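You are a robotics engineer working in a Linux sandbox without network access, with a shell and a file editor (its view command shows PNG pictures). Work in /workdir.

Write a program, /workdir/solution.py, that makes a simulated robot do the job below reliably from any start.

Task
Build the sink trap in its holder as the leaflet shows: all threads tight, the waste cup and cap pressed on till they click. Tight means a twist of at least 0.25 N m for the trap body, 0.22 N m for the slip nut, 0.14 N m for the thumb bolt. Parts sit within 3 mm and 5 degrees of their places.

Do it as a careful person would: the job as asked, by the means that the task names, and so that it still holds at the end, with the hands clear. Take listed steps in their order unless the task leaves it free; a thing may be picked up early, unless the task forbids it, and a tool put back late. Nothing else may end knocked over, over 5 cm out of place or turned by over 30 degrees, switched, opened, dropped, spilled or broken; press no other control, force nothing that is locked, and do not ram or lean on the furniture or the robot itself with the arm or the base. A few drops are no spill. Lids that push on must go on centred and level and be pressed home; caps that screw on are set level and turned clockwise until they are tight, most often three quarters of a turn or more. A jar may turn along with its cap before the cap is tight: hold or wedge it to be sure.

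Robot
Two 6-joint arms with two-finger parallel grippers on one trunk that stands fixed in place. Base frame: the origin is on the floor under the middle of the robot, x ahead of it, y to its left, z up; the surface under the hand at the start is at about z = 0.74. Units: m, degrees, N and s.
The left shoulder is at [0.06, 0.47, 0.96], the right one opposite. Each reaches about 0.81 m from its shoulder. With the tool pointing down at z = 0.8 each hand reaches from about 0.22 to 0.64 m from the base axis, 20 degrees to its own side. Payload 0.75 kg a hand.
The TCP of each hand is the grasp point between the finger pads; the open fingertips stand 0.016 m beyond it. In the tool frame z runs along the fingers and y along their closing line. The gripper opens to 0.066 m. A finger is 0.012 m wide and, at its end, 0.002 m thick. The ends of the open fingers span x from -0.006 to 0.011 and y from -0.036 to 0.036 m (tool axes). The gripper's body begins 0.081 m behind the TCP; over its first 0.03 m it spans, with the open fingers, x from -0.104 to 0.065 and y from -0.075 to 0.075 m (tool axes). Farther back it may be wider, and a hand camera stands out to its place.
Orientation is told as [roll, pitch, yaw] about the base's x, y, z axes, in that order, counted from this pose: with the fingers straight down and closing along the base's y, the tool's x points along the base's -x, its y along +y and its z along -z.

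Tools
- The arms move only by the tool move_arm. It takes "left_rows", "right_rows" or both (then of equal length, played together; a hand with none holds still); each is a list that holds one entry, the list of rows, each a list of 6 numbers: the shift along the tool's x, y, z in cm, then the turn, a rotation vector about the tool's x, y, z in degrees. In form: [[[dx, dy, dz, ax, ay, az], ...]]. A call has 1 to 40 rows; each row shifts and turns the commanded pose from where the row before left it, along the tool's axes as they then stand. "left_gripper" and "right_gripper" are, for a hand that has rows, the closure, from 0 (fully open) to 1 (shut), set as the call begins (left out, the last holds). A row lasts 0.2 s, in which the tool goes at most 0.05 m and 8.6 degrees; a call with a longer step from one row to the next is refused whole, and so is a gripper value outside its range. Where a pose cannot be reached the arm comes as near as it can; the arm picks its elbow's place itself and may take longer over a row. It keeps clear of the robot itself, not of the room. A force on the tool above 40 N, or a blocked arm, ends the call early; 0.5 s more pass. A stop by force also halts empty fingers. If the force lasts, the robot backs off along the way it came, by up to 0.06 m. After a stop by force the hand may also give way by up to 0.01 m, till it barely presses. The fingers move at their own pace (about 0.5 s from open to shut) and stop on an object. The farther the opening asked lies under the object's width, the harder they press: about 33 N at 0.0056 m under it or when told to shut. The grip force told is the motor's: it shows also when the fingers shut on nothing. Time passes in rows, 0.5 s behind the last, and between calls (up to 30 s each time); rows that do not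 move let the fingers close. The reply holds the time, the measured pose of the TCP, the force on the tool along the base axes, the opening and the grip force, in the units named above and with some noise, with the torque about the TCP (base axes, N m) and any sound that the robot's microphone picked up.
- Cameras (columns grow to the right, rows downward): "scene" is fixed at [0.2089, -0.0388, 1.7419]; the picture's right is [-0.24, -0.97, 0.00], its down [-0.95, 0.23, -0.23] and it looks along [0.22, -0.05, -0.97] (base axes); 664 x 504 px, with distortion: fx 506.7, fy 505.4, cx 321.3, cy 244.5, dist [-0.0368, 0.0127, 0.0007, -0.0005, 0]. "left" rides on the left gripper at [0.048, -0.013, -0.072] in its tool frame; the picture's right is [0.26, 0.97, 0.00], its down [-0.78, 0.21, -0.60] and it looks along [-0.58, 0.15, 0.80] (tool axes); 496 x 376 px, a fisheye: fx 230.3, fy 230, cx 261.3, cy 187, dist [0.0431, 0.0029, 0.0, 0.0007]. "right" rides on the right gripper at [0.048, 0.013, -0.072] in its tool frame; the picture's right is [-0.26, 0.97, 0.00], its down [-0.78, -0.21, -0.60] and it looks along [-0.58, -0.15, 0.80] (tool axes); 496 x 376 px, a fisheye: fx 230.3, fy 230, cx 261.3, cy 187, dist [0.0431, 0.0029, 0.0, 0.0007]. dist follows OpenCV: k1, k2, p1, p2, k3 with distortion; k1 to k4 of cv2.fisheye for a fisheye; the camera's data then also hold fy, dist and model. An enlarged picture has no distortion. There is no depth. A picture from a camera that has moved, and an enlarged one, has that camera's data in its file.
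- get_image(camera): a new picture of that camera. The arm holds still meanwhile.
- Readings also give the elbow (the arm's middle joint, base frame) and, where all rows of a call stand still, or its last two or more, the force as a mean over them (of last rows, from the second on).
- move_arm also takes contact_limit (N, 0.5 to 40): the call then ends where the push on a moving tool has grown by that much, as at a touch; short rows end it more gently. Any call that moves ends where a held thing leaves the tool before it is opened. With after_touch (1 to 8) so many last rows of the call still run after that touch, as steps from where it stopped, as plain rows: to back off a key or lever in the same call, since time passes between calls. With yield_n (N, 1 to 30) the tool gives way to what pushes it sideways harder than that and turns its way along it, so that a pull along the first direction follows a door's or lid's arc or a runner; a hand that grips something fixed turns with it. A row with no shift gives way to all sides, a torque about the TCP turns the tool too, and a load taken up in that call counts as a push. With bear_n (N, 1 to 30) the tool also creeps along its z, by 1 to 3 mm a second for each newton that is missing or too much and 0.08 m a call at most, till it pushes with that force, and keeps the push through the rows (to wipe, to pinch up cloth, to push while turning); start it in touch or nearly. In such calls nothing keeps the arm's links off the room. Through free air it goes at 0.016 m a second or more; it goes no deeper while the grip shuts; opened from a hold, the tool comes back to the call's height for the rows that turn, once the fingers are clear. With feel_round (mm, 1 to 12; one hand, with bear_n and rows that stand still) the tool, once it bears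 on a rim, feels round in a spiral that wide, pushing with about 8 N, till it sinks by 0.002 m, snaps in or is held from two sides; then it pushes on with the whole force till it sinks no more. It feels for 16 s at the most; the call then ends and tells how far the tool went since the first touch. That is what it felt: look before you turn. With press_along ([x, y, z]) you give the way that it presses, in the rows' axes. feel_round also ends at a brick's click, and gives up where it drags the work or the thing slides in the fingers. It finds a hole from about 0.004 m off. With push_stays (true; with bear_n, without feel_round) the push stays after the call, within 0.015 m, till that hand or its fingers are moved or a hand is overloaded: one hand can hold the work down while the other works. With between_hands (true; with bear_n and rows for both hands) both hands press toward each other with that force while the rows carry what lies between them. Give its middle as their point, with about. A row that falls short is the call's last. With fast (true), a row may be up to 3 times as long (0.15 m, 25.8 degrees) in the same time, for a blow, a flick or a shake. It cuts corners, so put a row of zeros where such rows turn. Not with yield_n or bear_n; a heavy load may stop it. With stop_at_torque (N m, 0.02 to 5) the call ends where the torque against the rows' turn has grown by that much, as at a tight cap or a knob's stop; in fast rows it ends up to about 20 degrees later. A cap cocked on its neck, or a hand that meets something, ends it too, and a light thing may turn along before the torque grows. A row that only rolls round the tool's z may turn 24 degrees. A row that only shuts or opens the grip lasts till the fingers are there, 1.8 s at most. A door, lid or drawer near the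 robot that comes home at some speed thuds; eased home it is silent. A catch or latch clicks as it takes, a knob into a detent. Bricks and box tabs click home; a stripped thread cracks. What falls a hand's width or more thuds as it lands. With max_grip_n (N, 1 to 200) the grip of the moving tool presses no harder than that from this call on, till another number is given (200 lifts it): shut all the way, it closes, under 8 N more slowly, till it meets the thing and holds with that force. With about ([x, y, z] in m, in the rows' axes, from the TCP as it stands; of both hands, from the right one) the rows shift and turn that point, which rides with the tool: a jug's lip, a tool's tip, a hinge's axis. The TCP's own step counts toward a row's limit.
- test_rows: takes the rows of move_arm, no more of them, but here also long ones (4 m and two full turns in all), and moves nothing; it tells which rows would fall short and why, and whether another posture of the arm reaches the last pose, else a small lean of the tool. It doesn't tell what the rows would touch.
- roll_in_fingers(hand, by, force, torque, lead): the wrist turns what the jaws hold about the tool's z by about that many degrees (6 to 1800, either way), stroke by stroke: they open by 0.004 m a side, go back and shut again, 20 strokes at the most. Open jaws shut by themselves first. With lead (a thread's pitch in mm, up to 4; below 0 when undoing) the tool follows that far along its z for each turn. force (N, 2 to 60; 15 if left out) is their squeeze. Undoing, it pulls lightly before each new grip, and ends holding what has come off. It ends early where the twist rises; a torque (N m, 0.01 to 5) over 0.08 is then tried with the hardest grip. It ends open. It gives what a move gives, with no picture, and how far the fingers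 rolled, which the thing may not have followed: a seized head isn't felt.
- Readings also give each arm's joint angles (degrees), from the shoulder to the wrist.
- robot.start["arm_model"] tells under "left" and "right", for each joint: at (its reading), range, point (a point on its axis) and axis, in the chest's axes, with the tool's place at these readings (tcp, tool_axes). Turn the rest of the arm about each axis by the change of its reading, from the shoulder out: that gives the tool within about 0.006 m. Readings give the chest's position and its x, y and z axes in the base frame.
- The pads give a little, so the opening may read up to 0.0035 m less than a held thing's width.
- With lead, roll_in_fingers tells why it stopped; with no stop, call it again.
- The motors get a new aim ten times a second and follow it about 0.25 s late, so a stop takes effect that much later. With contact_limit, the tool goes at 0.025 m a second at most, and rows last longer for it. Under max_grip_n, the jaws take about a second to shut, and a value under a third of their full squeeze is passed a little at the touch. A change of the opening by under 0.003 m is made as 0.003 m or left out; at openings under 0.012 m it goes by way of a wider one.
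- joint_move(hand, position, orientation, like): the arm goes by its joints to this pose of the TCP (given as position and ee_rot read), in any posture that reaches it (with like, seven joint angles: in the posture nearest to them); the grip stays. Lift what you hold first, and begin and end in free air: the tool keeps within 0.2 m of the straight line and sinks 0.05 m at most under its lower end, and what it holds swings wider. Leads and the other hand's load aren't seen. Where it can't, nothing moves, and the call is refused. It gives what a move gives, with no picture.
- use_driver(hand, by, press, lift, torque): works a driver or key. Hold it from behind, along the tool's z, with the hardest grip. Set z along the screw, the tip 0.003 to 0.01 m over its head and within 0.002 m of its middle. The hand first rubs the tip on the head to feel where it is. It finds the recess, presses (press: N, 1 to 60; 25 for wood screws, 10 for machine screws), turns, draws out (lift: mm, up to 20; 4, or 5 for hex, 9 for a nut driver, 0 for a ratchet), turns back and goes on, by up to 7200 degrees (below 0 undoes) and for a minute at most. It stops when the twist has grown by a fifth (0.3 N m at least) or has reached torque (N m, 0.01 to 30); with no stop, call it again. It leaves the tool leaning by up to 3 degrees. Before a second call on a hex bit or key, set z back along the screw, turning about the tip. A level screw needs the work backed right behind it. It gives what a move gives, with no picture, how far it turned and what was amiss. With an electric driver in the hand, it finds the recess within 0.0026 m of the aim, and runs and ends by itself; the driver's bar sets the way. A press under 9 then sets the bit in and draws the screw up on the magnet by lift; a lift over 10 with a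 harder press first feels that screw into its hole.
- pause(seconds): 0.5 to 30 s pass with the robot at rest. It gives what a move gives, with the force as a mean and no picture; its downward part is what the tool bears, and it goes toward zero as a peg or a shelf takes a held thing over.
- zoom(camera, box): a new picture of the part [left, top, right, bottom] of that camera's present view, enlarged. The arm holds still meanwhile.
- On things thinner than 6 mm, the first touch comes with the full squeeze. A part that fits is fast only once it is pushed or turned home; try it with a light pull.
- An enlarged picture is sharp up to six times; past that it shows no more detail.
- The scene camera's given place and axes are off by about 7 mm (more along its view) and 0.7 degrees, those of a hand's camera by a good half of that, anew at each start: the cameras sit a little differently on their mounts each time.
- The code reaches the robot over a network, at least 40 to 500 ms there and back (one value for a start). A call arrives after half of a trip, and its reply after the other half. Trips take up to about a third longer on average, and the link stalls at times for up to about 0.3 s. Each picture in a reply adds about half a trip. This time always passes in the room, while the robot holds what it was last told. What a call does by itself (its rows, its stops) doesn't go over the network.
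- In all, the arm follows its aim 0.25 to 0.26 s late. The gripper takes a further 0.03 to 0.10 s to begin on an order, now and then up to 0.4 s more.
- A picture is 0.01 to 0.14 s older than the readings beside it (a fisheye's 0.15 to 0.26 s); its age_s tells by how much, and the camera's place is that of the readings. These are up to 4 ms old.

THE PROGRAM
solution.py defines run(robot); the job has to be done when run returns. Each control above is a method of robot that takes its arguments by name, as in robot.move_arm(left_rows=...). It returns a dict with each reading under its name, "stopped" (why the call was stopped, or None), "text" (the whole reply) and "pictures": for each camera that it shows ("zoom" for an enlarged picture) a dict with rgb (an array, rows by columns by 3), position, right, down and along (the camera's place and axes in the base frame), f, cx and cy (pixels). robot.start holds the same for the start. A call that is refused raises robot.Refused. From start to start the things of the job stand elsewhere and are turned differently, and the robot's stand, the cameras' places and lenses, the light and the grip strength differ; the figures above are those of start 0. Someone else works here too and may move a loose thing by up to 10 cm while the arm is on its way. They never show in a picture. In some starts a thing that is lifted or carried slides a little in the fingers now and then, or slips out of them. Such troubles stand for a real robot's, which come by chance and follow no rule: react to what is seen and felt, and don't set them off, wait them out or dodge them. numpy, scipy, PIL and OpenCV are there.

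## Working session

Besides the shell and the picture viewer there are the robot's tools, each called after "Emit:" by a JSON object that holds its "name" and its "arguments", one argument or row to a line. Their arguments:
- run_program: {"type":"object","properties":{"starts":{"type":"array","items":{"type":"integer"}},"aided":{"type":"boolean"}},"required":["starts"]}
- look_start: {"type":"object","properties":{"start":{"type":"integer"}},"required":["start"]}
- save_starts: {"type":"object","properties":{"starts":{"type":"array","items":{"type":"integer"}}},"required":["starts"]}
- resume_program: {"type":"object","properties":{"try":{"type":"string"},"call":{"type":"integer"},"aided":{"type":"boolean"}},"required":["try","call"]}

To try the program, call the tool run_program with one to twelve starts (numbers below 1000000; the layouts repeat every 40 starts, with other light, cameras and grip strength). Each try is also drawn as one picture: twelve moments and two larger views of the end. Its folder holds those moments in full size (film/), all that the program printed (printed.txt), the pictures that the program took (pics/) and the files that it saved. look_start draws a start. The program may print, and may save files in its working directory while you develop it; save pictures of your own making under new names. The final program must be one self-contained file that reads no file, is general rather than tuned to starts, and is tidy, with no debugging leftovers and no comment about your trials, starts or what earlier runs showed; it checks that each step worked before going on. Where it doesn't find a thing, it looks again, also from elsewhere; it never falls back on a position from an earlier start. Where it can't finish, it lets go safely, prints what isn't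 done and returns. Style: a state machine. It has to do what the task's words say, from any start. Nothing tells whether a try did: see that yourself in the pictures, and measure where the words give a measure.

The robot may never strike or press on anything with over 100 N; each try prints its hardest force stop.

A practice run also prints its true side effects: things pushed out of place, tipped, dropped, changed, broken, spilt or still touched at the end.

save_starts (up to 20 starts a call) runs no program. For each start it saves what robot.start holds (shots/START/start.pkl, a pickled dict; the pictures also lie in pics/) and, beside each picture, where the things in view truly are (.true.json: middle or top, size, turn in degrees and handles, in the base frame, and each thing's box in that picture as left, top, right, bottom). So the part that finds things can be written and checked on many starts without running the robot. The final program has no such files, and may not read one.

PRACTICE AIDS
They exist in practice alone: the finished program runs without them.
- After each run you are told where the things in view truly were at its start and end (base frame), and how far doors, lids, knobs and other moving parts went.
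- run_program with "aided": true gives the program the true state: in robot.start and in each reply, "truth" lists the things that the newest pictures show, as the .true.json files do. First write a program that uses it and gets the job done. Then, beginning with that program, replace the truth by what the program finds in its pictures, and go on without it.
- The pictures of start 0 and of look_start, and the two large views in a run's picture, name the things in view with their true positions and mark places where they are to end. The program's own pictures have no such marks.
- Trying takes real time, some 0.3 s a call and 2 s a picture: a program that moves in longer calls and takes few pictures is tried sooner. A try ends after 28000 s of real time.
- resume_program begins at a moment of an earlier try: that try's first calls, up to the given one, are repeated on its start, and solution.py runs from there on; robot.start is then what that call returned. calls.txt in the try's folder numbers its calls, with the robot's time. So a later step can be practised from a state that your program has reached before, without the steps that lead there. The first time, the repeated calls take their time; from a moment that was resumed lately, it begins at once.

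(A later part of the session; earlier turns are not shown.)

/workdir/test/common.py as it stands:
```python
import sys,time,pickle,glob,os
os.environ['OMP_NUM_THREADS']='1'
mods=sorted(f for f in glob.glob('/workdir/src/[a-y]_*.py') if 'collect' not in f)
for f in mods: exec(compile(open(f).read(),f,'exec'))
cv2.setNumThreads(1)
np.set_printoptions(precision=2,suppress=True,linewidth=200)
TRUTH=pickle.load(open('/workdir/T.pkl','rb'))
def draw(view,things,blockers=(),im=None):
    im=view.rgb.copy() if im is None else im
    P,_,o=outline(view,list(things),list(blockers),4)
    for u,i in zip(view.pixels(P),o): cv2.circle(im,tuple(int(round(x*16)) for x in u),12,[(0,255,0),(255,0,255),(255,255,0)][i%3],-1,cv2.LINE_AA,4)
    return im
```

```bash
cd /workdir; cat src/i_hands.py
```

```text
# ------------------------------------------------------------------------------------------- hands

EMPTY_WIDTH = 0.8 * MM
HOVER = 30  # mm over the trap's mouth at which a part arrives
NUDGES = np.array([(0, 0), (0, 0), (1, 0), (-1, 0), (0, 1), (0, -1)]) * 1.2 * MM
THREAD_PUSH = np.r_[0, 0, 0, -3 * UP]
TURN_STEP = 7 * DEG
PRESS_FORCES = (8, 14, 20, 25, 30)


@dataclass
class Progress:
    """What has happened so far to the part that is being put in."""
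    sounds_before: int
    setbacks: int = 0
    searches: int = 0
    replans: int = 0
    stagings: int = 0
    turned: float = 0.0
    tight: bool = False
    pokes: int = 0


class Hands:
    """The moves that the steps are made of."""

    def __init__(self, link, world):
        self.link, self.world = link, world
        self.arms = [Arm(link, side) for side in SHOULDERS]
        self.planner = Planner(world, self.arms)
        self.parkings = {arm.side: parking(arm, View.of(link.robot.start["pictures"]["scene"]).eye)
                         for arm in self.arms}

    # Getting about and looking

    def other(self, arm):
        return self.arms[1 - self.arms.index(arm)]

    def go(self, arm, tool, **grip):
        arm.travel(self.planner.route(arm, arm.solve(tool)), **grip)

    def park(self, arm, out_of_sight=False):
        posture = self.parkings[arm.side][out_of_sight]
        if abs(arm.joints - posture).max() > 5 * DEG:
            arm.travel(self.planner.route(arm, posture))

    def look(self, arm, focus=None, doubt=()):
        return look(arm, self.other(arm), self.world, focus, doubt)

    def look_at_trap(self, arm, focus=None, doubt=()):
        fit = self.look(arm, focus, doubt)
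        if fit.quality([thing for thing in (self.world.holder, *self.world.trap) if thing is not focus]) < POOR_FIT:
            raise Setback("the trap is not where it was")
        return fit

    def face(self, point, distances, arms):
        """Brings one of the arms' cameras over a point, with the other arm out of the way. Gives that arm."""
        arm, tool = self.planner.viewpoint(point, distances, arms)
        self.park(self.other(arm))
        self.go(arm, tool, **({} if arm.load else {"opening": FULL_OPENING}))
        return arm

    def take_bearings(self, arm, scatter):
        """A first look at the holder and the board, from a safe distance."""
        point = self.world.holder.pose[:3, 3] + np.r_[RANDOM.normal(0, scatter, 2), 0]
        self.face(point + UP * (self.world.top_near(point) - point[2]) / 2, (0.13, 0.17, 0.21), [arm])
        if not (arm.calibrated or arm.load):
            arm.calibrate()
        self.look_at_trap(arm)

    def release(self, arm, opening):
        arm.let_go(opening)
        arm.load = None
        arm.glide(self.planner.way_out(arm), free=False)

    def get_clear(self):
        """Opens the hands that carry nothing and draws them back from the work, the upper one first."""
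        for arm in sorted(self.arms, key=lambda arm: -arm.pad[2]):
            if arm.load and arm.width > EMPTY_WIDTH:
                arm.glide(self.planner.way_out(arm), free=False)
            elif arm.load or arm.pad[2] < self.world.top_near(arm.pad) + 20 * MM:
                self.release(arm, min(arm.width + 16 * MM, FULL_OPENING))
        self.world.steadied = False

    def examine(self, arm, part):
        """Looks up to three times for the part in the trap; `arm` may be looking at it already.

        Gives whether it sits right, and its pose, which is None if it is not there.
        """
        world, known, seen = self.world, self.world.in_trap(part), None
        level, yaw = (world.levels[part.name], yaw_of(known.pose)) if known else (part.seat * MM, 0.0)
        try:
            for attempt, doubt in enumerate(((2, 1, 2), (5, 2, 4), (10, 4, 8))):
                world.put_in_trap(part, level, yaw)
                thing = world.in_trap(part)
                if attempt or not arm:
                    point = part.middle(thing.pose)[:3, 3] + RANDOM.normal(0, 8 * MM, 3)
                    arm = self.face(point, (0.07, 0.1, 0.13), self.arms)
                fit = self.look_at_trap(arm, thing, doubt)
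                if fit.quality([thing]) > (FAIR_FIT if known else GOOD_FIT):
                    seen = thing.pose
                    if part.sits_right(inverse(world.axis(but=thing)) @ seen, level):
                        known, yaw = thing, yaw_of(seen)
                        return True, seen
            known = None
            return False, seen
        finally:
            world.take_from_trap(part)
            if known:
                world.put_in_trap(part, level, yaw)

    # Carrying

    def check_load(self, arm, view, least_fit=FAIR_FIT):
        if arm.width < EMPTY_WIDTH:
            raise Setback("it has left the fingers")
        if fit_load(view, arm, self.world) < least_fit:
            raise Setback("it does not sit in the fingers as it should")

    def close_in(self, arm, tool):
        """Brings the open fingers round what they are to hold."""
        arm.settle(backed(tool, 12 * MM), 1.5 * MM, tries=3)
        arm.settle(tool, MM, tries=4, free=False)

    def lift(self, arm, thing, grip):
        """Shuts the fingers on a loose part and lifts it."""
        arm.squeeze(0, rows=5)
        if not grip.holds(arm.width):
            raise Setback(f"the fingers closed to {arm.width / MM:.0f} mm on it")
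        arm.load = Thing(thing.name, thing.shape, inverse(arm.tool) @ self.world.loose.pop(thing.name).pose)
        arm.glide(self.planner.way_out(arm))
        self.check_load(arm, arm.picture())

    def put_down(self, arm, part, rest):
        self.go(arm, raised(rest, 35 * MM) @ inverse(arm.load.pose))
        for height in (12 * MM, -0.5 * MM):
            self.check_load(arm, self.look(arm).view, least_fit=0)
            arm.settle(raised(rest, height) @ inverse(arm.load.pose), 1.2 * MM, tries=3, free=height > 0)
        self.world.loose[part.name] = Thing(part.name, part.shape, self.world.rested(part, arm.carried().pose, 15))
        self.release(arm, min(arm.width + 16 * MM, FULL_OPENING))

    def align(self, arm, goal, tolerance):
        """Moves and looks in turn till the load is seen to be at its goal, which each look renews."""
        for _ in range(3):
            arm.settle(goal(), tolerance, tries=3)
            self.check_load(arm, self.look_at_trap(arm).view)
            if arm.miss(goal()) < 2 * tolerance:
                break
        arm.settle(goal(), tolerance, tries=4)

    def sinks_to(self, arm, tool):
        """Lowers the load, and tells whether it got there."""
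        for _ in range(3):
            arm.glide(tool, step=4 * MM, free=False)
            if arm.pad[2] - apply(tool, PAD)[2] < 2.7 * MM:
                return True
        return False

    def enter(self, arm, part, spin):
        """Brings the load over the trap and lowers it as far as it goes without force."""
        def tool(level, nudge=(0, 0)):
            return shift(*nudge) @ self.world.axis() @ shift(z=level * MM) @ rz(spin) @ inverse(arm.load.pose)

        self.go(arm, tool(part.mouth + HOVER))
        self.align(arm, partial(tool, part.mouth + HOVER), 4 * MM)
        self.align(arm, partial(tool, part.mouth + 12), 1.5 * MM)
        for nudge in NUDGES:
            self.align(arm, partial(tool, part.mouth + 4, nudge), 0.7 * MM)
            levels = np.arange(part.mouth - 5, part.entry + 1.5, -12)
            if all(self.sinks_to(arm, tool(level, nudge)) for level in levels):
                self.sinks_to(arm, tool(part.entry, nudge))
                return
        raise Setback("it does not go in")

    # Pressing and screwing

    def clicked(self, progress):
        return any("snap" in sound or "click" in sound for sound in self.link.sounds[progress.sounds_before:])

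    def press(self, arm, progress):
        """Pushes down harder and harder till the part clicks or the fingers slide."""
        height = arm.pad[2]
        for force in PRESS_FORCES:
            if self.clicked(progress) or height - arm.pad[2] > 9 * MM:
                break
            arm.push_down(force)

    def reach_in(self, arm, tool, opening):
        """Brings the fingers to a pose on the trap, which each look renews."""
        self.go(arm, backed(tool(), STAND_OFF), opening=opening)
        self.look_at_trap(arm)
        arm.glide(backed(tool(), 28 * MM))
        self.look_at_trap(arm)
        self.close_in(arm, tool())

    def poke(self, part, progress):
        """Presses a part that sits loosely in the trap home with the fingertips."""
        def tool():
            return self.world.axis() @ shift(z=part.entry * MM + 4 * MM) @ held

        ways = [(arm, held) for arm in self.arms for held in grasps(part, part.poke)]
        costs = [self.planner.entering_costs(arm, part, held[None], part.poke.width * MM) for arm, held in ways]
        best = np.argmin([cost.min() for _, cost in costs])
        (arm, held), (spins, cost) = ways[best], costs[best]
        held = rz(spins[cost.argmin()]) @ held
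        self.park(self.other(arm))
        self.reach_in(arm, tool, part.poke.width * MM)
        arm.glide(raised(tool(), -6 * MM), free=False)
        self.press(arm, progress)
        progress.pokes += 1
        arm.send([arm.aim_for(arm.joints)] * 3)
        arm.glide(raised(tool(), 8 * MM), free=False)
        self.release(arm, FULL_OPENING)
        return arm

    def start_thread(self, arm, part, progress):
        """Gives the part that the fingers hold on its thread a first turn."""
        axis, turns = self.world.axis(), np.arange(6) * TURN_STEP
        arm.push_down(3)
        arm.follow(arm.solve(axis @ rz(-turns) @ inverse(axis) @ arm.tool), wrench=THREAD_PUSH)
        self.run_down(part, progress, turns[-1])

    def steady(self, arm, held):
        """Takes hold of the waste cup, so that it cannot turn."""
        self.reach_in(arm, lambda: self.world.axis() @ held, FULL_OPENING)
        arm.squeeze(0, rows=5)
        self.world.steadied = True
        if not PARTS["waste cup"].grips[1].holds(arm.width):
            raise Setback("the helping hand has no hold on the waste cup")

    def run_down(self, part, progress, turn):
        """Notes that a part went farther down its thread."""
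        progress.turned += turn
        share = min(progress.turned / (part.turns * 2 * np.pi), 1)
        yaw = yaw_of(self.world.in_trap(part).pose) - turn
        self.world.put_in_trap(part, (part.entry + (part.seat - part.entry) * share) * MM, yaw)

    def tighten(self, part, sweep, progress):
        """Turns a part clockwise, stroke by stroke, till its twist has grown well beyond tight.

        The joints' friction shows in the twist, so the first stroke learns it at each heading. While the
        thread runs free the grip is so light that it would slip; near the end the hand turns by steps.
        """
        arm, grip = sweep.arm, part.grips[0]
        turns = np.linspace(0, sweep.span, int(sweep.span / TURN_STEP) + 2)
        friction, end = np.full(len(turns), 0.1), part.turns * 2 * np.pi

        def tool(turn=0.0):
            level = self.world.axis() @ shift(z=self.world.levels[part.name])
            return level @ grip.tool(sweep.start - turn, sweep.pitch, sweep.flip)

        def stroke(stops, force):
            """Gives the twist beyond friction at each stop, and the last stop reached."""
            path, twists = arm.solve(tool(turns)), []
            arm.squeeze(0, force, rows=5)
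            if not grip.holds(arm.width):
                raise Setback(f"the fingers closed to {arm.width / MM:.0f} mm on it")
            for last, stop in zip((0, *stops), stops):
                arm.follow(path[last + 1:stop + 1], wrench=THREAD_PUSH)
                twists.append(arm.twist_felt - friction[stop])
                if is_tight(twists, part.tight):
                    break
            arm.let_go(grip.opening)
            self.run_down(part, progress, turns[stop])
            return twists, stop

        self.reach_in(arm, tool, grip.opening)
        every, careful, limit = list(range(1, len(turns))), False, progress.turned + end + 4 * np.pi
        for count in range(100):
            learning = count == 0 and progress.turned < end / 2
            careful |= progress.turned + sweep.span > end
            stepping = careful or learning
            twists, stop = stroke(every if stepping else every[-1:], 200 if stepping else 3 * part.tight / grip.width / MM)
            progress.tight = is_tight(twists, part.tight)
            if progress.tight or progress.turned > limit:
                break
            if learning:
                friction[1:] += twists
            careful |= not learning and twists[-1] > 0.5 * part.tight
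            arm.follow(arm.solve(raised(tool(turns[stop - 1::-1]), 2 * MM)))
            if count % 2 == 0:
                self.look_at_trap(arm, self.world.in_trap(part), (0.2, 0.4, 1.0))
            arm.settle(tool(), 1.2 * MM, tries=3, free=False)
        self.release(arm, grip.opening)


def is_tight(twists, tight):
    """Whether the twist has gone well beyond tight, or has stayed beyond it while the fingers slip."""
    return twists[-1] > 1.3 * tight + 0.04 or (len(twists) > 2 and min(twists[-3:]) > tight)
```

```bash
cd /workdir; cat src/j_job.py src/z_dev.py
```

```text
# --------------------------------------------------------------------------------------------- job

MOST_SETBACKS = 9  # for one part


class Job:
    """The state machine. Each state is a method that returns the next one, or None at the end."""

    def __init__(self, robot):
        self.link, self.world = Link(robot), World()
        self.hands = Hands(self.link, self.world)
        self.planner = self.hands.planner
        self.todo, self.progress = list(STEPS), Progress(0)
        self.board_found = False
        self.pick = None
        self.arm = None  # the one that last worked at the trap and still looks at it

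    @property
    def part(self):
        return self.todo[0]

    def run(self, state):
        while state:
            try:
                state = state()
            except (Setback, ValueError, cv2.error) as setback:
                print(f"{self.part.name if self.todo else 'at the end'}: {setback}")
                self.progress.setbacks += 1
                state = self.recover if self.progress.setbacks <= MOST_SETBACKS and self.todo else self.give_up

    def prepare(self):
        """Takes both arms off the board, and finds how their cameras sit."""
        for arm in self.hands.arms:
            arm.jump(self.hands.parkings[arm.side][0])
            arm.calibrate()
        return self.survey

    def survey(self):
        """Finds the board, the holder, the leaflet and the loose parts with the scene camera."""
        world, area = self.world, self.search_area()
        for arm in self.hands.arms:
            if self.board_found:
                self.hands.park(arm, out_of_sight=True)
            else:
                arm.travel([self.hands.parkings[arm.side][1]])
        if not self.board_found:
            size = View.of(self.link.robot.start["pictures"]["scene"]).size
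            world.board.pose = blue_board(self.link.zoom("scene", (0, 0, *size)))
        corners = np.array([(x, y, z) for z, x, y in product((0, 0.08), area[:, 0], area[::-1, 1])])
        view = stitched_view(self.link, apply(world.board.pose, corners))
        locate_board(view, world, anew=not self.board_found)
        locate_holder(view, world)
        if not self.board_found:
            locate_leaflet(view, world)
        self.board_found = True
        for name, thing in list(world.loose.items()):
            if fit_loose(view, world, PARTS[name], thing.pose, [world.holder, *world.trap])[1] < FAIR_FIT + 0.1:
                del world.loose[name]
        find_parts(view, world, self.unplaced(), area)
        world.sort_rings()
        return self.plan

    def search_area(self):
        return WORK_AREA + np.array([(-0.02, -0.08), (0.02, 0.08)]) * min(self.progress.searches, 2)

    def unplaced(self):
        elsewhere = [thing.name for thing in (*self.world.trap, *(arm.load for arm in self.hands.arms if arm.load))]
        return [part for part in self.todo if part.name not in elsewhere]

    def search(self):
        """Looks for the part with the hands' cameras, all over the table."""
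        area = self.search_area()
        self.progress.searches += 1
        for y, x in product(np.linspace(*area[:, 1], 9)[1::2], np.linspace(*area[:, 0], 5)[1::2]):
            spot = np.array([x, y]) + RANDOM.normal(0, 15 * MM, 2)
            with suppress(Setback):
                arm = self.hands.face(apply(self.world.board.pose, np.r_[spot, 0]), (0.14, 0.2, 0.26), self.hands.arms)
                near = np.clip(spot + [(-0.16,), (0.16,)], *area)
                find_parts(arm.picture(), self.world, [self.part], near, [arm.gripper()])
            if self.part.name in self.world.loose:
                return self.plan
        raise Setback("it is nowhere to be seen")

    def plan(self):
        """Decides how to go on with the part."""
        for arm in self.hands.arms:
            if not arm.has_bearings:
                self.hands.take_bearings(arm, 10 * MM * self.progress.setbacks)
        if self.pick and self.pick.arm.load:
            return self.insert if self.progress.setbacks % 2 and self.pick.rest is None else self.stage
        if self.part.name not in self.world.loose:
            return self.inspect
        self.pick = self.planner.pick(self.part, 1.5 * self.progress.setbacks, self.progress.stagings)
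        return self.take

    def take(self):
        """Homes in on the part, grips it and lifts it."""
        part, pick, arm = self.part, self.pick, self.pick.arm
        thing, held = self.world.loose[part.name], inverse(pick.pose) @ pick.tool
        thing.pose, self.arm = pick.pose, None
        self.hands.park(self.hands.other(arm))
        self.hands.go(arm, backed(pick.tool, STAND_OFF), opening=pick.grip.opening)
        for doubt, distance in (((8, 3), 28 * MM), ((3, 1.5), None)):
            if self.hands.look(arm, thing, doubt).quality([thing]) < FAIR_FIT:
                raise Setback("it is not where it was")
            if not part.sides:
                thing.pose = spun_like(thing.pose, pick.pose)
            change = twist_between(pick.tool, thing.pose @ held)
            if (norm(change[:3]) > 9 * DEG or norm(change[3:]) > 10 * MM) and self.progress.replans < 3:
                self.progress.replans += 1
                arm.glide(backed(pick.tool, STAND_OFF))
                return self.plan
            if distance:
                arm.glide(backed(thing.pose @ held, distance))
        self.hands.close_in(arm, thing.pose @ held)
        self.hands.lift(arm, thing, pick.grip)
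        return self.insert if pick.rest is None else self.stage

    def stage(self):
        """Puts the part down where it can be taken in a better way."""
        arm = self.pick.arm
        cost, rest = self.planner.put_down(arm, self.part, [] if self.pick.rest is None else [self.pick.rest])
        if not np.isfinite(cost):
            cost, rest = self.planner.put_down(arm, self.part, self.planner.rests(self.part))
        if not np.isfinite(cost):
            raise Setback("there is no place to put it down")
        self.hands.park(self.hands.other(arm))
        self.hands.put_down(arm, self.part, rest)
        self.progress.stagings += 1
        if self.progress.stagings > 3:
            raise Setback("it has been put down too often")
        return self.plan

    def insert(self):
        """Brings the part into the trap; a thread gets its first turn and a push fit its push."""
        part, arm = self.part, self.pick.arm
        spins, costs = self.planner.entering_costs(arm, part, inverse(arm.load.pose)[None], arm.width)
        if not np.isfinite(costs.min()):
            return self.stage
        self.hands.park(self.hands.other(arm))
        self.hands.enter(arm, part, spins[costs.argmin()])
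        level = part.seat if part.joining in ("set", "drop") else part.entry
        self.world.put_in_trap(part, level * MM, yaw_of(arm.carried().pose))
        arm.load, self.progress.turned = None, 0.0
        if part.joining == "screw":
            self.hands.start_thread(arm, part, self.progress)
        elif part.joining == "press":
            self.hands.press(arm, self.progress)
        self.hands.release(arm, self.pick.grip.opening)
        self.arm = arm
        return self.inspect

    def inspect(self):
        """Looks how the part sits in the trap, and decides what is left to do with it."""
        part, world, progress = self.part, self.world, self.progress
        was_put_in, arm, self.arm = world.in_trap(part), self.arm, None
        sits_right, pose = self.hands.examine(arm, part)
        if pose is None and not was_put_in:
            return self.search
        if pose is None:
            raise Setback("it is not in the trap")
        if not sits_right:
            world.loose[part.name] = Thing(part.name, part.shape, pose)
            raise Setback("it does not sit right")
        home = pose[2, 3] - BOARD_TOP < (part.entry + part.seat) / 2 * MM
        if part.joining == "screw" and not progress.tight:
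            return self.screw
        if part.joining == "press" and not (self.hands.clicked(progress) or (home and progress.pokes > 1)):
            return self.press
        print(f"{part.name}: done")
        self.todo.pop(0)
        self.progress = Progress(len(self.link.sounds))
        if not self.todo:
            return self.finish
        return self.plan if self.part.name in world.loose else self.survey

    def screw(self):
        part, hands = self.part, self.hands
        if part.steadied:
            sweep, helper, held = self.planner.steadying(part)
            hands.park(sweep.arm)
            hands.steady(helper, held)
        else:
            sweep = min((self.planner.sweep(arm, part) for arm in hands.arms), key=lambda sweep: sweep.cost)
            hands.park(hands.other(sweep.arm))
        hands.tighten(part, sweep, self.progress)
        if part.steadied:
            hands.release(helper, FULL_OPENING)
            self.world.steadied = False
        if not self.progress.tight:
            raise Setback("it does not get tight")
        self.arm = sweep.arm
        return self.inspect

    def press(self):
        self.arm = self.hands.poke(self.part, self.progress)
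        if not self.hands.clicked(self.progress):
            raise Setback("it does not click")
        return self.inspect

    def recover(self):
        """Brings the hands into free air and begins again with a look at everything."""
        self.arm = None
        self.hands.get_clear()
        return self.survey

    def finish(self):
        for arm in self.hands.arms:
            self.hands.park(arm)
        print("The sink trap is built.")

    def give_up(self):
        """Puts down what a hand holds, gets clear and says what is left."""
        for action in (self.hands.get_clear, self.unload, *(partial(self.hands.park, arm) for arm in self.hands.arms)):
            with suppress(Setback, ValueError):
                action()
        print("Not done:", ", ".join(part.name for part in self.todo) or "taking the arms back")

    def unload(self):
        if self.pick and self.pick.arm.load:
            self.stage()


def run(robot):
    job = Job(robot)
    job.run(job.prepare)
# ---- development logging (not part of the final program)
import pickle, time, os, io, sys, traceback
np.set_printoptions(precision=1, suppress=True, linewidth=220, sign=' ')
cv2.setNumThreads(1)
DEV = dict(calls=0, pics=0, looks=0, job=None, truth={})
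_print = print
def log(*a):
    with open('out.txt', 'a') as f: f.write(' '.join(str(x) for x in a) + '\n')
def print(*a): log('##', *a); 'done' in str(a) or _print(*a)
class _P(pickle.Pickler):
    def persistent_id(s, o):
        if isinstance(o, Link): return ('link', '')
        if isinstance(o, Part): return ('part', o.name)
        if isinstance(o, (Shape, type)):
            for k, v in globals().items():
                if v is o: return ('g', k)
def dump(o, f):
    with open(f, 'wb') as h: _P(h).dump(o)
def undump(f, link=None):
    class U(pickle.Unpickler):
        def persistent_load(s, p): return link if p[0] == 'link' else PARTS[p[1]] if p[0] == 'part' else globals()[p[1]]
    return U(open(f, 'rb')).load()
def wrap_(cls, name):
    def deco(fn):
        old = getattr(cls, name) if cls else globals()[name]
        new = lambda *a, **k: fn(old, *a, **k)
        new.__name__ = name
        setattr(cls, name, new) if cls else globals().__setitem__(name, new)
    return deco
def clock(): return round(DEV['job'].link.readings['clock'], 1)
@wrap_(Link, 'call')
def _(old, s, control, **k):
    DEV['calls'] += 1; n = len(s.sounds); r = old(s, control, **k)
    for t in r.get('truth') or []: DEV['truth'].setdefault(t['name'], [])
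    for name in {t['name'] for t in r.get('truth') or []}: DEV['truth'][name] = [t for t in r['truth'] if t['name'] == name]
    if s.sounds[n:]: log('   SOUND', DEV['calls'], s.sounds[n:])
    if r.get('stopped') or 'out of reach' in r['text']: log('   STOP', DEV['calls'], control, [l for l in r['text'].split('\n') if not l.startswith(('clock', 'left_', 'right_', 'chest'))])
    return r
def truth_err(w, thing):
    T = DEV['truth']; n = 'sealing ring' if 'ring' in thing.name else thing.name
    if n not in T or 'holder0' not in DEV: return ''
    m = apply(inverse(w.board.pose), apply(thing.pose, np.array([.0147 * (n == 'trap body'), 0, PARTS[thing.name].height / 2]))) + DEV['holder0']
    t = min(T[n], key=lambda t: norm(m - t['centre']))
    return f"err{(m - t['centre']) * 1e3} tilt {tilt_of(thing.pose) / DEG:.0f}/{t.get('tilt')}"
@wrap_(None, 'look')
def _(old, arm, other, world, focus=None, doubt=()):
    DEV['looks'] += 1; n = DEV['looks']; t0 = time.process_time(); T0 = arm.tool; f0 = focus.pose if focus else None
    dump((arm, other, world, focus, doubt, {k: v for k, v in arm.link.readings.items() if k not in ('pictures', 'truth')}), f'L/{n:03d}.pkl')
    try: fit = old(arm, other, world, focus, doubt)
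    except Setback: log(f'  look{n} FAILED'); sketch(n, DEV['view'], arm, other, world); raise
    d = twist_between(T0, arm.tool); st = [t for t in (world.holder, *world.trap) if t is not focus]
    log(f'  look{n} {arm.side[0]} q{fit.quality():.2f} st{fit.quality(st):.2f} d{norm(d[:3]) / DEG:.1f}° {d[3:] * 1e3}', f'focus{fit.quality([focus]):.2f} {(focus.pose - f0)[:3, 3] * 1e3} {norm(twist_between(f0, focus.pose)[:3]) / DEG:.0f}° {truth_err(world, focus)}' if focus else '', f'{time.process_time() - t0:.1f}s')
    sketch(n, fit.view, arm, other, world); return fit
@wrap_(Arm, 'picture')
def _(old, s):
    v = DEV['view'] = old(s); DEV['pics'] += 1; cv2.imwrite(f"L/{DEV['looks']:03d}_{DEV['pics']:03d}.png", v.rgb[..., ::-1]); dump((v.focal, v.centre), f"L/{DEV['looks']:03d}_{DEV['pics']:03d}.cam"); return v
def sketch(n, view, arm, other, world):
    im = view.rgb.copy(); things = [world.board, world.holder, *world.trap, *world.loose.values()] + ([arm.carried()] if arm.load else [])
    P, _, o = outline(view, things, [arm.gripper(), other.gripper()], 5)
    for u, i in zip(view.pixels(P), o): cv2.circle(im, tuple(int(round(x * 16)) for x in u), 12, [(0, 255, 0), (255, 0, 255), (255, 255, 0)][i % 3], -1, cv2.LINE_AA, 4)
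    cv2.imwrite(f'L/d{n}.jpg', im[..., ::-1])
@wrap_(None, 'fit_load')
def _(old, view, arm, world):
    p = arm.load.pose; q = old(view, arm, world); d = twist_between(p @ shift(z=0), arm.load.pose)
    log(f'   load q{q:.2f} w{arm.width * 1e3:.1f} {d[:3] / DEG} {d[3:] * 1e3} {truth_err(world, arm.carried())}'); sketch(f"{DEV['looks']}_{DEV['pics']}", view, arm, DEV['job'].hands.other(arm), world); return q
@wrap_(Arm, 'glide')
def _(old, s, goal, *a, **k):
    old(s, goal, *a, **k); log(f'    glide#{DEV["calls"]} z{(s.pad[2] - BOARD_TOP) * 1e3:.1f} {(s.pad - apply(goal, PAD)) * 1e3} {norm(twist_between(s.tool, goal)[:3]) / DEG:.1f}° F{np.array(s.reading("ft_force"))}')
@wrap_(Arm, 'travel')
def _(old, s, stops, **k):
    old(s, stops, **k); log(f'    travel#{DEV["calls"]} {s.side[0]} {len(stops)} to{np.degrees(stops[-1]).round()} off{np.degrees(s.joints - stops[-1])}')
@wrap_(Arm, 'squeeze')
def _(old, s, *a, **k):
    old(s, *a, **k); log(f'    squeeze#{DEV["calls"]} w{s.width * 1e3:.1f} gf{s.reading("grip_force")}')
@wrap_(Arm, 'push_down')
def _(old, s, force, **k):
    old(s, force, **k); log(f'    push#{DEV["calls"]} {force} pad{(s.pad - DEV["job"].world.axis()[:3, 3]) * 1e3} F{np.array(s.reading("ft_force"))} w{s.width * 1e3:.1f}')
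@wrap_(Hands, 'run_down')
def _(old, s, part, progress, turn):
    old(s, part, progress, turn); t = DEV['truth'].get(part.name, [{}])[0]
    log(f'   stroke#{DEV["calls"]} t{clock()} turned {progress.turned / DEG:.0f} Mz', ' '.join(DEV.pop('mz', [])), 'truth', t.get('yaw'), t.get('centre', [0] * 3)[2])
@wrap_(Arm, 'follow')
def _(old, s, path, free=True, wrench=None, **k):
    old(s, path, free, wrench, **k)
    if wrench is not None: DEV.setdefault('mz', []).append(f'{s.twist_felt * 100:.0f}')
@wrap_(Planner, 'pick')
def _(old, s, part, *a):
    k = old(s, part, *a); h = inverse(k.pose) @ k.tool
    log(f'  pick {k.arm.side} {(np.pi - tilt_of(h)) / DEG:.0f}{"f" * int(h[2, 0] > 0)} cost {k.cost:.1f} at {k.pose[:3, 3] * 1e3} tilt {tilt_of(k.pose) / DEG:.0f}', '' if k.rest is None else f'rest {k.rest[:3, 3] * 1e3} {tilt_of(k.rest) / DEG:.0f}'); return k
@wrap_(Hands, 'tighten')
def _(old, s, part, sw, progress):
    log(f'  sweep {sw.arm.side} {sw.pitch / DEG:.0f} {sw.flip / DEG:.0f} start {sw.start / DEG:.0f} span {sw.span / DEG:.0f} cost {sw.cost:.1f}'); old(s, part, sw, progress)
@wrap_(Part, 'sits_right')
def _(old, s, pose, level):
    r = old(s, pose, level); log(f'  sits {r} {pose[:3, 3] * 1e3} level {level * 1e3:.1f} tilt {tilt_of(pose) / DEG:.1f}'); return r
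@wrap_(None, 'stitched_view')
def _(old, *a):
    v = old(*a); dump((v.rgb, v.focal, v.centre, v.pose), f'L/scene{DEV["calls"]}.pkl'); return v
def state_(name):
    @wrap_(Job, name)
    def _(old, s):
        if name in ('plan', 'screw', 'insert', 'recover', 'inspect'): dump((s, DEV['calls'], DEV['looks'], DEV['pics'], DEV.get('holder0'), name), f'L/job{DEV["calls"]}.pkl')
        if len(STEPS) - len(s.todo) >= STOP_AFTER or time.time() - DEV['t0'] > 60 * MINUTES: log('DEV STOP'); return None
        log(f'{name} [{s.part.name if s.todo else ""}] call {DEV["calls"]} t{clock()} real {time.time() - DEV["t0"]:.0f} cpu {time.process_time():.0f}')
        try: r = old(s)
        except Setback: raise
        except Exception: log(traceback.format_exc()); raise
        if name == 'survey':
            for p in s.todo: log('   ', p.name, truth_err(s.world, s.world.loose[p.name]) if p.name in s.world.loose else 'MISSING')
        return r
for n in 'prepare survey search plan take stage insert inspect screw press recover finish give_up'.split(): state_(n)
def run(robot):
    os.makedirs('L', exist_ok=True); DEV['t0'] = time.time()
    if RESUME:
        link = Link(robot); job, DEV['calls'], DEV['looks'], DEV['pics'], h0, name = undump(RESUME, link); DEV['job'] = job
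        if h0 is not None: DEV['holder0'] = h0
        return job.run(getattr(job, name))
    for t in robot.start.get('truth') or []:
        DEV['truth'].setdefault(t['name'], []).append(t)
        if t['name'] == 'trap holder': DEV['holder0'] = np.array([t['centre'][0], t['centre'][1], BOARD_TOP])
    job = DEV['job'] = Job(robot); job.run(job.prepare)
    log('END', clock(), 'real', round(time.time() - DEV['t0']))
```

```bash
cd /workdir; ls runs | tail -30; nproc; free -g
```

```text
023_start4
024_start4
025_start4
026_start4
027_start4
028_start4
029_start4
030_start0
030_start7
031_start41
031_start42
031_start43
031_start45
031_start46
031_start48
031_start49
031_start50
031_start58
031_start61
031_start62
031_start71
032_start0
032_start4
032_start7
033_start0
033_start14
033_start2
033_start26
033_start4
033_start7
2
               total        used        free      shared  buff/cache   available
Mem:               3           0           3           0           0           3
Swap:              0           0           0
```

```bash
cd /workdir; for d in runs/033_*; do echo == $d; grep -E "^##|END|DEV STOP" $d/out.txt | cut -c1-90 | tr '\n' ';' | cut -c1-900; echo; done; cat test/plans.py; cat test/survey.py; cat test/replay.py
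```

```text
== runs/033_start0
## sediment cup: done;## lower sealing ring: done;## trap body: the left arm was stopped: out of reach;## trap body: it is not where it was;## trap body: done;## dip tube: done;## red washer: done;## slip nut: done;## waste cup: done;## upper sealing ring: done;## waste strainer: done;## thumb bolt: done;## waste cap: it is not where it was;DEV STOP;END 1518.0 real 3320;

== runs/033_start14
## sediment cup: done;## lower sealing ring: done;## trap body: the left hand's camera does not see what it should;## trap body: the left hand's camera does not see what it should;## trap body: the left hand's camera does not see what it should;## trap body: the left hand's camera does not see what it should;## trap body: the left hand's camera does not see what it should;## trap body: the left hand's camera does not see what it should;## trap body: the left hand's camera does not see what it should;## trap body: the left arm was stopped: stopped in row 14 (left hand): the held thing left;## trap body: it is not where it was;## trap body: it is not where it was;## Not done: trap body, dip tube, red washer, slip nut, waste cup, upper sealing ring, was;END 580.7 real 1298;

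== runs/033_start2
## sediment cup: done;## lower sealing ring: done;## trap body: done;## dip tube: done;## red washer: done;## slip nut: done;## waste cup: done;## upper sealing ring: done;## waste strainer: done;DEV STOP;END 1553.2 real 3687;

== runs/033_start26
## sediment cup: done;## lower sealing ring: done;## trap body: done;## dip tube: done;## red washer: it is not where it was;## red washer: done;## slip nut: done;## waste cup: done;## upper sealing ring: done;## waste strainer: done;## thumb bolt: it does not go in;## thumb bolt: it does not go in;## thumb bolt: the left arm cannot follow its path;DEV STOP;END 1707.7 real 4000;

== runs/033_start4
## sediment cup: done;## lower sealing ring: done;## trap body: done;## dip tube: done;## red washer: done;## slip nut: done;## waste cup: done;## upper sealing ring: it does not sit right;## upper sealing ring: there is no place to put it down;## upper sealing ring: there is no place to put it down;## upper sealing ring: there is no place to put it down;## upper sealing ring: there is no place to put it down;## upper sealing ring: there is no place to put it down;## upper sealing ring: there is no place to put it down;## upper sealing ring: there is no place to put it down;## upper sealing ring: there is no place to put it down;## upper sealing ring: there is no place to put it down;## Not done: upper sealing ring, waste strainer, thumb bolt, waste cap;END 1031.6 real 2087;

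== runs/033_start7
## sediment cup: done;## lower sealing ring: done;## trap body: the left arm was stopped: stopped in row 17 (left hand): the force on the to;## trap body: done;## dip tube: done;## red washer: it is not where it was;## red washer: done;## slip nut: done;## waste cup: done;## upper sealing ring: done;## waste strainer: the right arm was stopped: stopped in row 8 (right hand): the held thin;## waste strainer: done;## thumb bolt: done;## waste cap: done;## The sink trap is built.;END 1343.0 real 2665;

exec(open('/workdir/test/common.py').read())
class FakeRobot:
    start=pickle.load(open('/workdir/shots/0/start.pkl','rb'))
class FakeArm(Arm):
    q=None
    joints=property(lambda s: Arm.joints.fget(s) if s.q is None else s.q)
def truth_world(s):
    T=TRUTH[s]; w=World(); c=T['trap holder']['centre']; w.board.pose=shift(c[0],c[1],BOARD_TOP); w.holder.pose=w.board.pose.copy()
    lf=T.get('sink trap leaflet'); w.leaflet.pose=w.board.pose@LEAFLET_PLACE
    if lf: w.leaflet.pose=shift(*lf['centre'][:2],.741)@rz((lf['yaw']+90)*DEG)@shift(-.0965)@ry(-63*DEG)
    rng=np.random.default_rng(s)
    for p in STEPS:
        if 'ring' in p.name: w.loose[p.name]=Thing(p.name,p.shape,w.board.pose@shift(-.045,.125 if 'lower' in p.name else -.125,.0075)); continue
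        t=T[p.name]; ti=t['tilt']*DEG; m=np.array(t['centre'])
        if ti>1: R=rz(rng.uniform(0,7))@ry(ti)@rz(rng.choice([1,-1])*np.pi/2)
        elif ti>.05:
            l=m-w.board.pose[:3,3]; d=[abs(l[0]+.175),abs(l[1]+.265),abs(l[0]-.105),abs(l[1]-.265)]; R=rz(np.pi+np.argmin(d)*np.pi/2)@ry(ti)
        else: R=rz((t['yaw']-90)*DEG)
        w.loose[p.name]=Thing(p.name,p.shape,w.rested(p,shift(*m)@R@shift(-.0147*(p.sides==1),0,-p.height/2)))
    return w
if __name__=='__main__':
  for s in map(int,sys.argv[1:]):
    w=truth_world(s); link=Link(FakeRobot); arms=[FakeArm(link,h) for h in SHOULDERS]; P=Planner(w,arms); out=[]; t0=time.process_time()
    for a in arms: a.q=parking(a,np.array([.2,0,1.7]))[0]; a.has_bearings=True
    for p in STEPS:
        txt=''; a=arms[0]; rest=a.q
        try:
            for n in range(3):
                k=P.pick(p,0,n); a=k.arm; held=inverse(k.pose)@k.tool; txt+=f'{a.side[0].upper()}{round((np.pi-tilt_of(held))/DEG)}'+('f' if held[2,0]>0 else '')
                if k.rest is None: break
                w.loose[p.name].pose=k.rest; txt+='>'+('lie' if tilt_of(k.rest)>1 else 'up')+'>'
            txt+=f':{k.cost:.1f}'; rest=a.q; r=P.route(a,a.solve(backed(k.tool,STAND_OFF))); txt+='v'*(len(r)-1)
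            a.q=a.solve(raised(k.tool,.04)); a.load=Thing(p.name,p.shape,inverse(held)); del w.loose[p.name]
            sp,c=P.entering_costs(a,p,held[None],k.grip.width*MM); r=P.route(a,a.solve(w.axis()@shift(z=(p.mouth+30)*MM)@rz(sp[c.argmin()])@held)); txt+='w'*(len(r)-1)
            if p.sides==1 and c.argmin(): txt+='(off)'
            a.q=rest; a.load=None
        except Setback as e: txt+=f' !!{e}'; w.loose.pop(p.name,0); a.q=rest; a.load=None
        w.put_in_trap(p,p.seat*MM,np.pi)
        try:
            if p.steadied: sw,h,held=P.steadying(p); txt+=f' H{round((np.pi-tilt_of(held))/DEG)}'+('f' if held[2,0]>0 else '')
            elif p.turns: sw=min((P.sweep(a,p) for a in arms),key=lambda x:x.cost)
            if p.turns: txt+=f' [{sw.arm.side[0].upper()}{sw.pitch/DEG:.0f}{"f"*(sw.flip>0)} {sw.span/DEG:.0f} {sw.cost:.1f}]'
        except Setback as e: txt+=f' !!{e}'
        out.append(p.name.split()[-1][:3]+' '+txt)
    print(s,(w.board.pose[:2,3]*100).round().astype(int),f'{time.process_time()-t0:.0f}s','|'.join(out),flush=True)
exec(open('/workdir/test/common.py').read())
for f in sorted(glob.glob('/workdir/runs/*/survey.pkl')):
    s=int(f.split('start')[1].split('/')[0])
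    if len(sys.argv)>1 and str(s) not in sys.argv[1:]: continue
    d=pickle.load(open(f,'rb')); t=time.process_time(); w=World()
    w.board.pose=blue_board(View(*d['whole'])); w.holder.pose=w.board.pose.copy(); b0=w.board.pose.copy(); v=View(*d['tiles'])
    log=[]; fl={}
    def DBG2(p,f):
        T=TRUTH[s%40]; c=np.array(T['trap holder']['centre']); m=apply(inverse(w.holder.pose),p.middle(f[2])[:3,3])+[c[0],c[1],BOARD_TOP]
        if min(norm(m-x['centre']) for x in T.values() if x['name'] in p.name)>.025 and f[1]>.5: fl[p.name[-6:]]=max(fl.get(p.name[-6:],0),round(float(f[1]),2))
    DBG=lambda n,a,q: log.append(f'{n[-6:]}{"*" if a else ""} {q:.2f}')
    try: locate_board(v,w,True); w.holder.pose=w.board.pose; locate_holder(v,w); locate_leaflet(v,w)
    except Setback as e: print(s,e); continue
    t1=time.process_time(); find_parts(v,w,STEPS,WORK_AREA); T=TRUTH[s%40]; c=np.array(T['trap holder']['centre']); msg=''; worst=0
    for p in STEPS:
        if p.name not in w.loose: msg+=f' MISSING {p.name};'; continue
        th=w.loose[p.name]; m=apply(inverse(w.holder.pose),p.middle(th.pose)[:3,3])+[c[0],c[1],BOARD_TOP]
        tr=min([x for n,x in T.items() if x['name'] in p.name],key=lambda x:norm(m-x['centre'])); e=(m-tr['centre'])*1e3; ti=tilt_of(th.pose)/DEG
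        if p.reversible: ti=min(ti,180-ti); tr['tilt']=min(tr['tilt'],180-tr['tilt'])
        if p.name=='trap body': e=(apply(inverse(w.holder.pose),apply(th.pose,np.array([.0147,0,.034])))+[c[0],c[1],BOARD_TOP]-tr['centre'])*1e3 if norm(e)>5 else e
        if norm(e)>4.5 or abs(ti-tr['tilt'])>7: msg+=f' {p.name} {e.round()} tilt {ti:.0f}/{tr["tilt"]};'
        else: worst=max(worst,norm(e))
    print(s,f'{t1-t:.1f}+{time.process_time()-t1:.1f}s',((w.holder.pose[:2,3]-c[:2])*1e3).round(),round(yaw_of(w.board.pose)/DEG,1),'worst',round(worst,1),'LF',((w.leaflet.pose[:2,3]-w.holder.pose[:2,3])*1e3).round(),round(yaw_of(w.leaflet.pose)/DEG),msg,'\n    ',' '.join(log),'FALSE',fl,flush=True)
    cv2.imwrite(f'/tmp/s{s}.png',draw(v,[w.board,w.holder,w.leaflet,*w.loose.values()])[...,::-1])
exec(open('/workdir/test/common.py').read())
class RLink:
    def __init__(s): s.readings=None; s.sounds=[]
def undump(f,link=None):
    class U(pickle.Unpickler):
        def persistent_load(s,p): return link if p[0]=='link' else PARTS[p[1]] if p[0]=='part' else globals()[p[1]]
    return U(open(f,'rb')).load()
def load(run,n,k=0):
    link=RLink(); arm,other,world,focus,doubt,rd=undump(f'/workdir/runs/{run}/L/{n:03d}.pkl',link); link.readings=rd
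    f=sorted(glob.glob(f'/workdir/runs/{run}/L/{n:03d}_*.png'))[k]; foc,c=undump(f[:-3]+'cam'); rgb=cv2.imread(f)[...,::-1]
    arm.picture=lambda: View(rgb,foc,c,arm.tool@arm.mount)
    return arm,other,world,focus,doubt
def big(view,things,blockers,centre,half=110,z=3,spacing=3):
    u=view.pixels(centre); x0,y0=(u-half).astype(int); M=np.array([[z,0,-z*x0+(z-1)/2],[0,z,-z*y0+(z-1)/2]],float)
    im=cv2.warpAffine(view.rgb,M,(2*half*z,2*half*z),flags=cv2.INTER_CUBIC)
    P,_,o=outline(view,list(things),list(blockers),spacing)
    for p,i in zip(view.pixels(P),o): cv2.circle(im,tuple(int(round(x*16)) for x in M@np.r_[p,1]),16,[(0,200,0),(255,0,255),(255,128,0)][i%3],-1,cv2.LINE_AA,4)
    return im
def save(ims,cols=2):
    ims=list(ims)+[ims[0]*0]*(-len(ims)%cols)
    cv2.imwrite('/tmp/m.png',np.vstack([np.hstack(ims[i:i+cols]) for i in range(0,len(ims),cols)])[...,::-1])
def relook(run,n,k=0):
    arm,other,world,focus,doubt=load(run,n,k)
    for t in world.trap:
        if t.name=='waste cup': world.levels[t.name]=.1715
    return look(arm.picture(),arm,other,world,focus,doubt),arm,other,world,focus
```

```bash
cd /workdir; for s in 0 7; do echo == $s; grep -n -B14 -A12 "trap body: the left arm was stopped" runs/033_start$s/out.txt | cut -c1-260; done
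```

```text
== 0
100-  look17 l q0.78 st0.00 d0.1° [ 0.1  1.1  1.9] focus0.78 [ 1.   0.3 -0.2] 44° err[-3.8 -8.6 -8. ] tilt 90/90 0.3s
101-    glide#78 z78.4 [-0.1 -0.6  0.2] 0.3° F[ 1.3 -1.9 -0.1]
102-plan [trap body] call 78 t158.2 real 378 cpu 34
103-  pick left 112 cost 8.6 at [ 496.1  106.6  776.7] tilt 90 rest [ 557.9   82.4  776.4] 90
104-take [trap body] call 78 t158.2 real 383 cpu 38
105-    travel#79 l 2 to[-29.  36.  86. -35.  46.  31.] off[-0.1 -0.1 -0.1 -0.   0.   0.1]
106-  look18 l q0.83 st0.81 d0.6° [-0.6 -1.3 -0.8] focus0.80 [ 0.3  3.5  0.4] 75° err[-14.2 -19.2  -7.5] tilt 90/90 0.9s
107-    glide#81 z77.8 [-1.8  1.3 -3.3] 0.5° F[-0.4  1.5 -0.5]
108-plan [trap body] call 81 t170.2 real 397 cpu 39
109-  pick left 112f cost 11.2 at [ 496.3  110.1  777.2] tilt 90 rest [ 415.1  205.2  768.4] 90
110-take [trap body] call 81 t170.2 real 403 cpu 45
111-    travel#83 l 2 to[-58.  43.  80.  54.  60. 140.] off[ 0.   0.3 -0.5 -0.1  0.3  0.3]
112-  look19 l q0.76 st0.00 d1.7° [ 1.6  3.1  0. ] focus0.72 [ 0.8  0.4 -2.2] 83° err[-1.6 -4.5 -6.4] tilt 86/90 0.5s
113-   STOP 85 move_arm ['left hand out of reach, approached as far as the arm can: row 13 (row 13: joint 2 at its end (1 is at the shoulder); short by 0.003 m and 3.0 degrees)', "left joints allow a turn about the tool's z of: [40.0, -310.0]"]
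114:## trap body: the left arm was stopped: out of reach
115-recover [trap body] call 86 t192.0 real 436 cpu 46
116-    glide#88 z83.9 [-0.2 -0.2 -3.2] 0.3° F[ 0.3 -0.7 -1.1]
117-survey [trap body] call 88 t195.1 real 441 cpu 46
118-    travel#90 l 2 to[  9.  -9. 106.  -2.  73.  10.] off[ 0.1 -0.2 -0.1 -0.2  0.2  0. ]
119-    trap body err[-1.6 -4.5 -6.4] tilt 86/90
120-    dip tube err[ 0.2  0.6  0.5] tilt 0/0
121-    red washer err[ 0.1  0.6  2.8] tilt 8/0
122-    slip nut err[ 0.   0.6  0.1] tilt 0/0
123-    waste cup err[ 0.1  0.3  0.7] tilt 1/0
124-    upper sealing ring err[ 0.   0.3  0.4] tilt 0/0
125-    waste strainer err[ 0.3 -0.1  0.5] tilt 0/0
126-    thumb bolt err[ 0.6  0.7 -0.4] tilt 90/90
== 7
129-    glide#92 z32.0 [-1.9  1.2 -2. ] 0.4° F[-0.7  1.1 -1.2]
130-    glide#93 z33.8 [ 0.2 -0.  -0.2] 0.1° F[-0.4  2.2 -1. ]
131-  look22 l q0.66 st0.00 d0.2° [ 0.3 -1.2  0.4]  0.3s
132-   load q0.84 w55.0 [-0.2  0.  -0.1] [ 0. -0.  0.] err[ 1.7 -2.5 -0.5] tilt 90/90
133-    glide#95 z21.4 [ 0.4  0.1 -0.2] 0.2° F[-0.4  0.7  0.8]
134-    glide#97 z78.0 [ 0.4 -0.3 -0.9] 0.3° F[ 3.4 -1.9 -1.2]
135-plan [trap body] call 97 t196.2 real 480 cpu 48
136-  pick left 44 cost 10.1 at [ 503.4  212.2  768.4] tilt 90 
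137-take [trap body] call 97 t196.2 real 482 cpu 50
138-    travel#98 l 2 to[  1.  37.  97. -56.  60. -55.] off[ 0.1  0.1 -0.3  0.1  0.1 -0.3]
139-  look23 l q0.80 st0.84 d0.3° [ 0.1 -0.1 -0.2] focus0.71 [-6.7  1.4 -1.1] 8° err[ 0.9 -1.2  1.5] tilt 88/90 0.4s
140-    glide#100 z41.2 [ 1.2  0.9 -0.2] 0.3° F[ 0.5  0.  -1. ]
141-  look24 l q0.79 st0.09 d0.1° [-0.   0.4  0.1] focus0.69 [ 0.5  0.4  0.4] 72° err[ 12.8  -0.1 -10.7] tilt 88/90 0.5s
142-   STOP 102 move_arm ["left joints allow a turn about the tool's z of: [100.0, -240.0]", 'stops so far: 1, the hardest at 40 N', 'stopped in row 17 (left hand): the force on the tool passed its limit at 40 N (the readings are from after the stop); the comm
143:## trap body: the left arm was stopped: stopped in row 17 (left hand): the force on the tool passed its limit at 40 N (the readings are from after the stop); the commanded pose is now the measured one
144-recover [trap body] call 103 t211.8 real 516 cpu 51
145-    glide#105 z59.8 [ 1.3 -0.   1.4] 0.3° F[ 0.2  0.2 -1.2]
146-survey [trap body] call 105 t215.8 real 521 cpu 51
147-    travel#106 l 1 to[  9.  -9. 106.  -2.  73.  10.] off[-0.2 -0.1 -0.1 -0.  -0.1 -0.1]
148-    trap body err[ 1.  -0.3  0.2] tilt 90/90
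149-    dip tube err[ 0.6 -0.1  0.4] tilt 0/0
150-    red washer err[ 0.5 -0.2  0.5] tilt 0/0
151-    slip nut err[-0.  -0.1  0.3] tilt 0/0
152-    waste cup err[ 0.4 -0.2  0.7] tilt 0/0
153-    upper sealing ring err[ 0.4 -0.4  0.3] tilt 0/0
154-    waste strainer err[ 0.5 -0.5  0.6] tilt 0/0
155-    thumb bolt err[ 0.8 -2.2 -0.3] tilt 90/90
```

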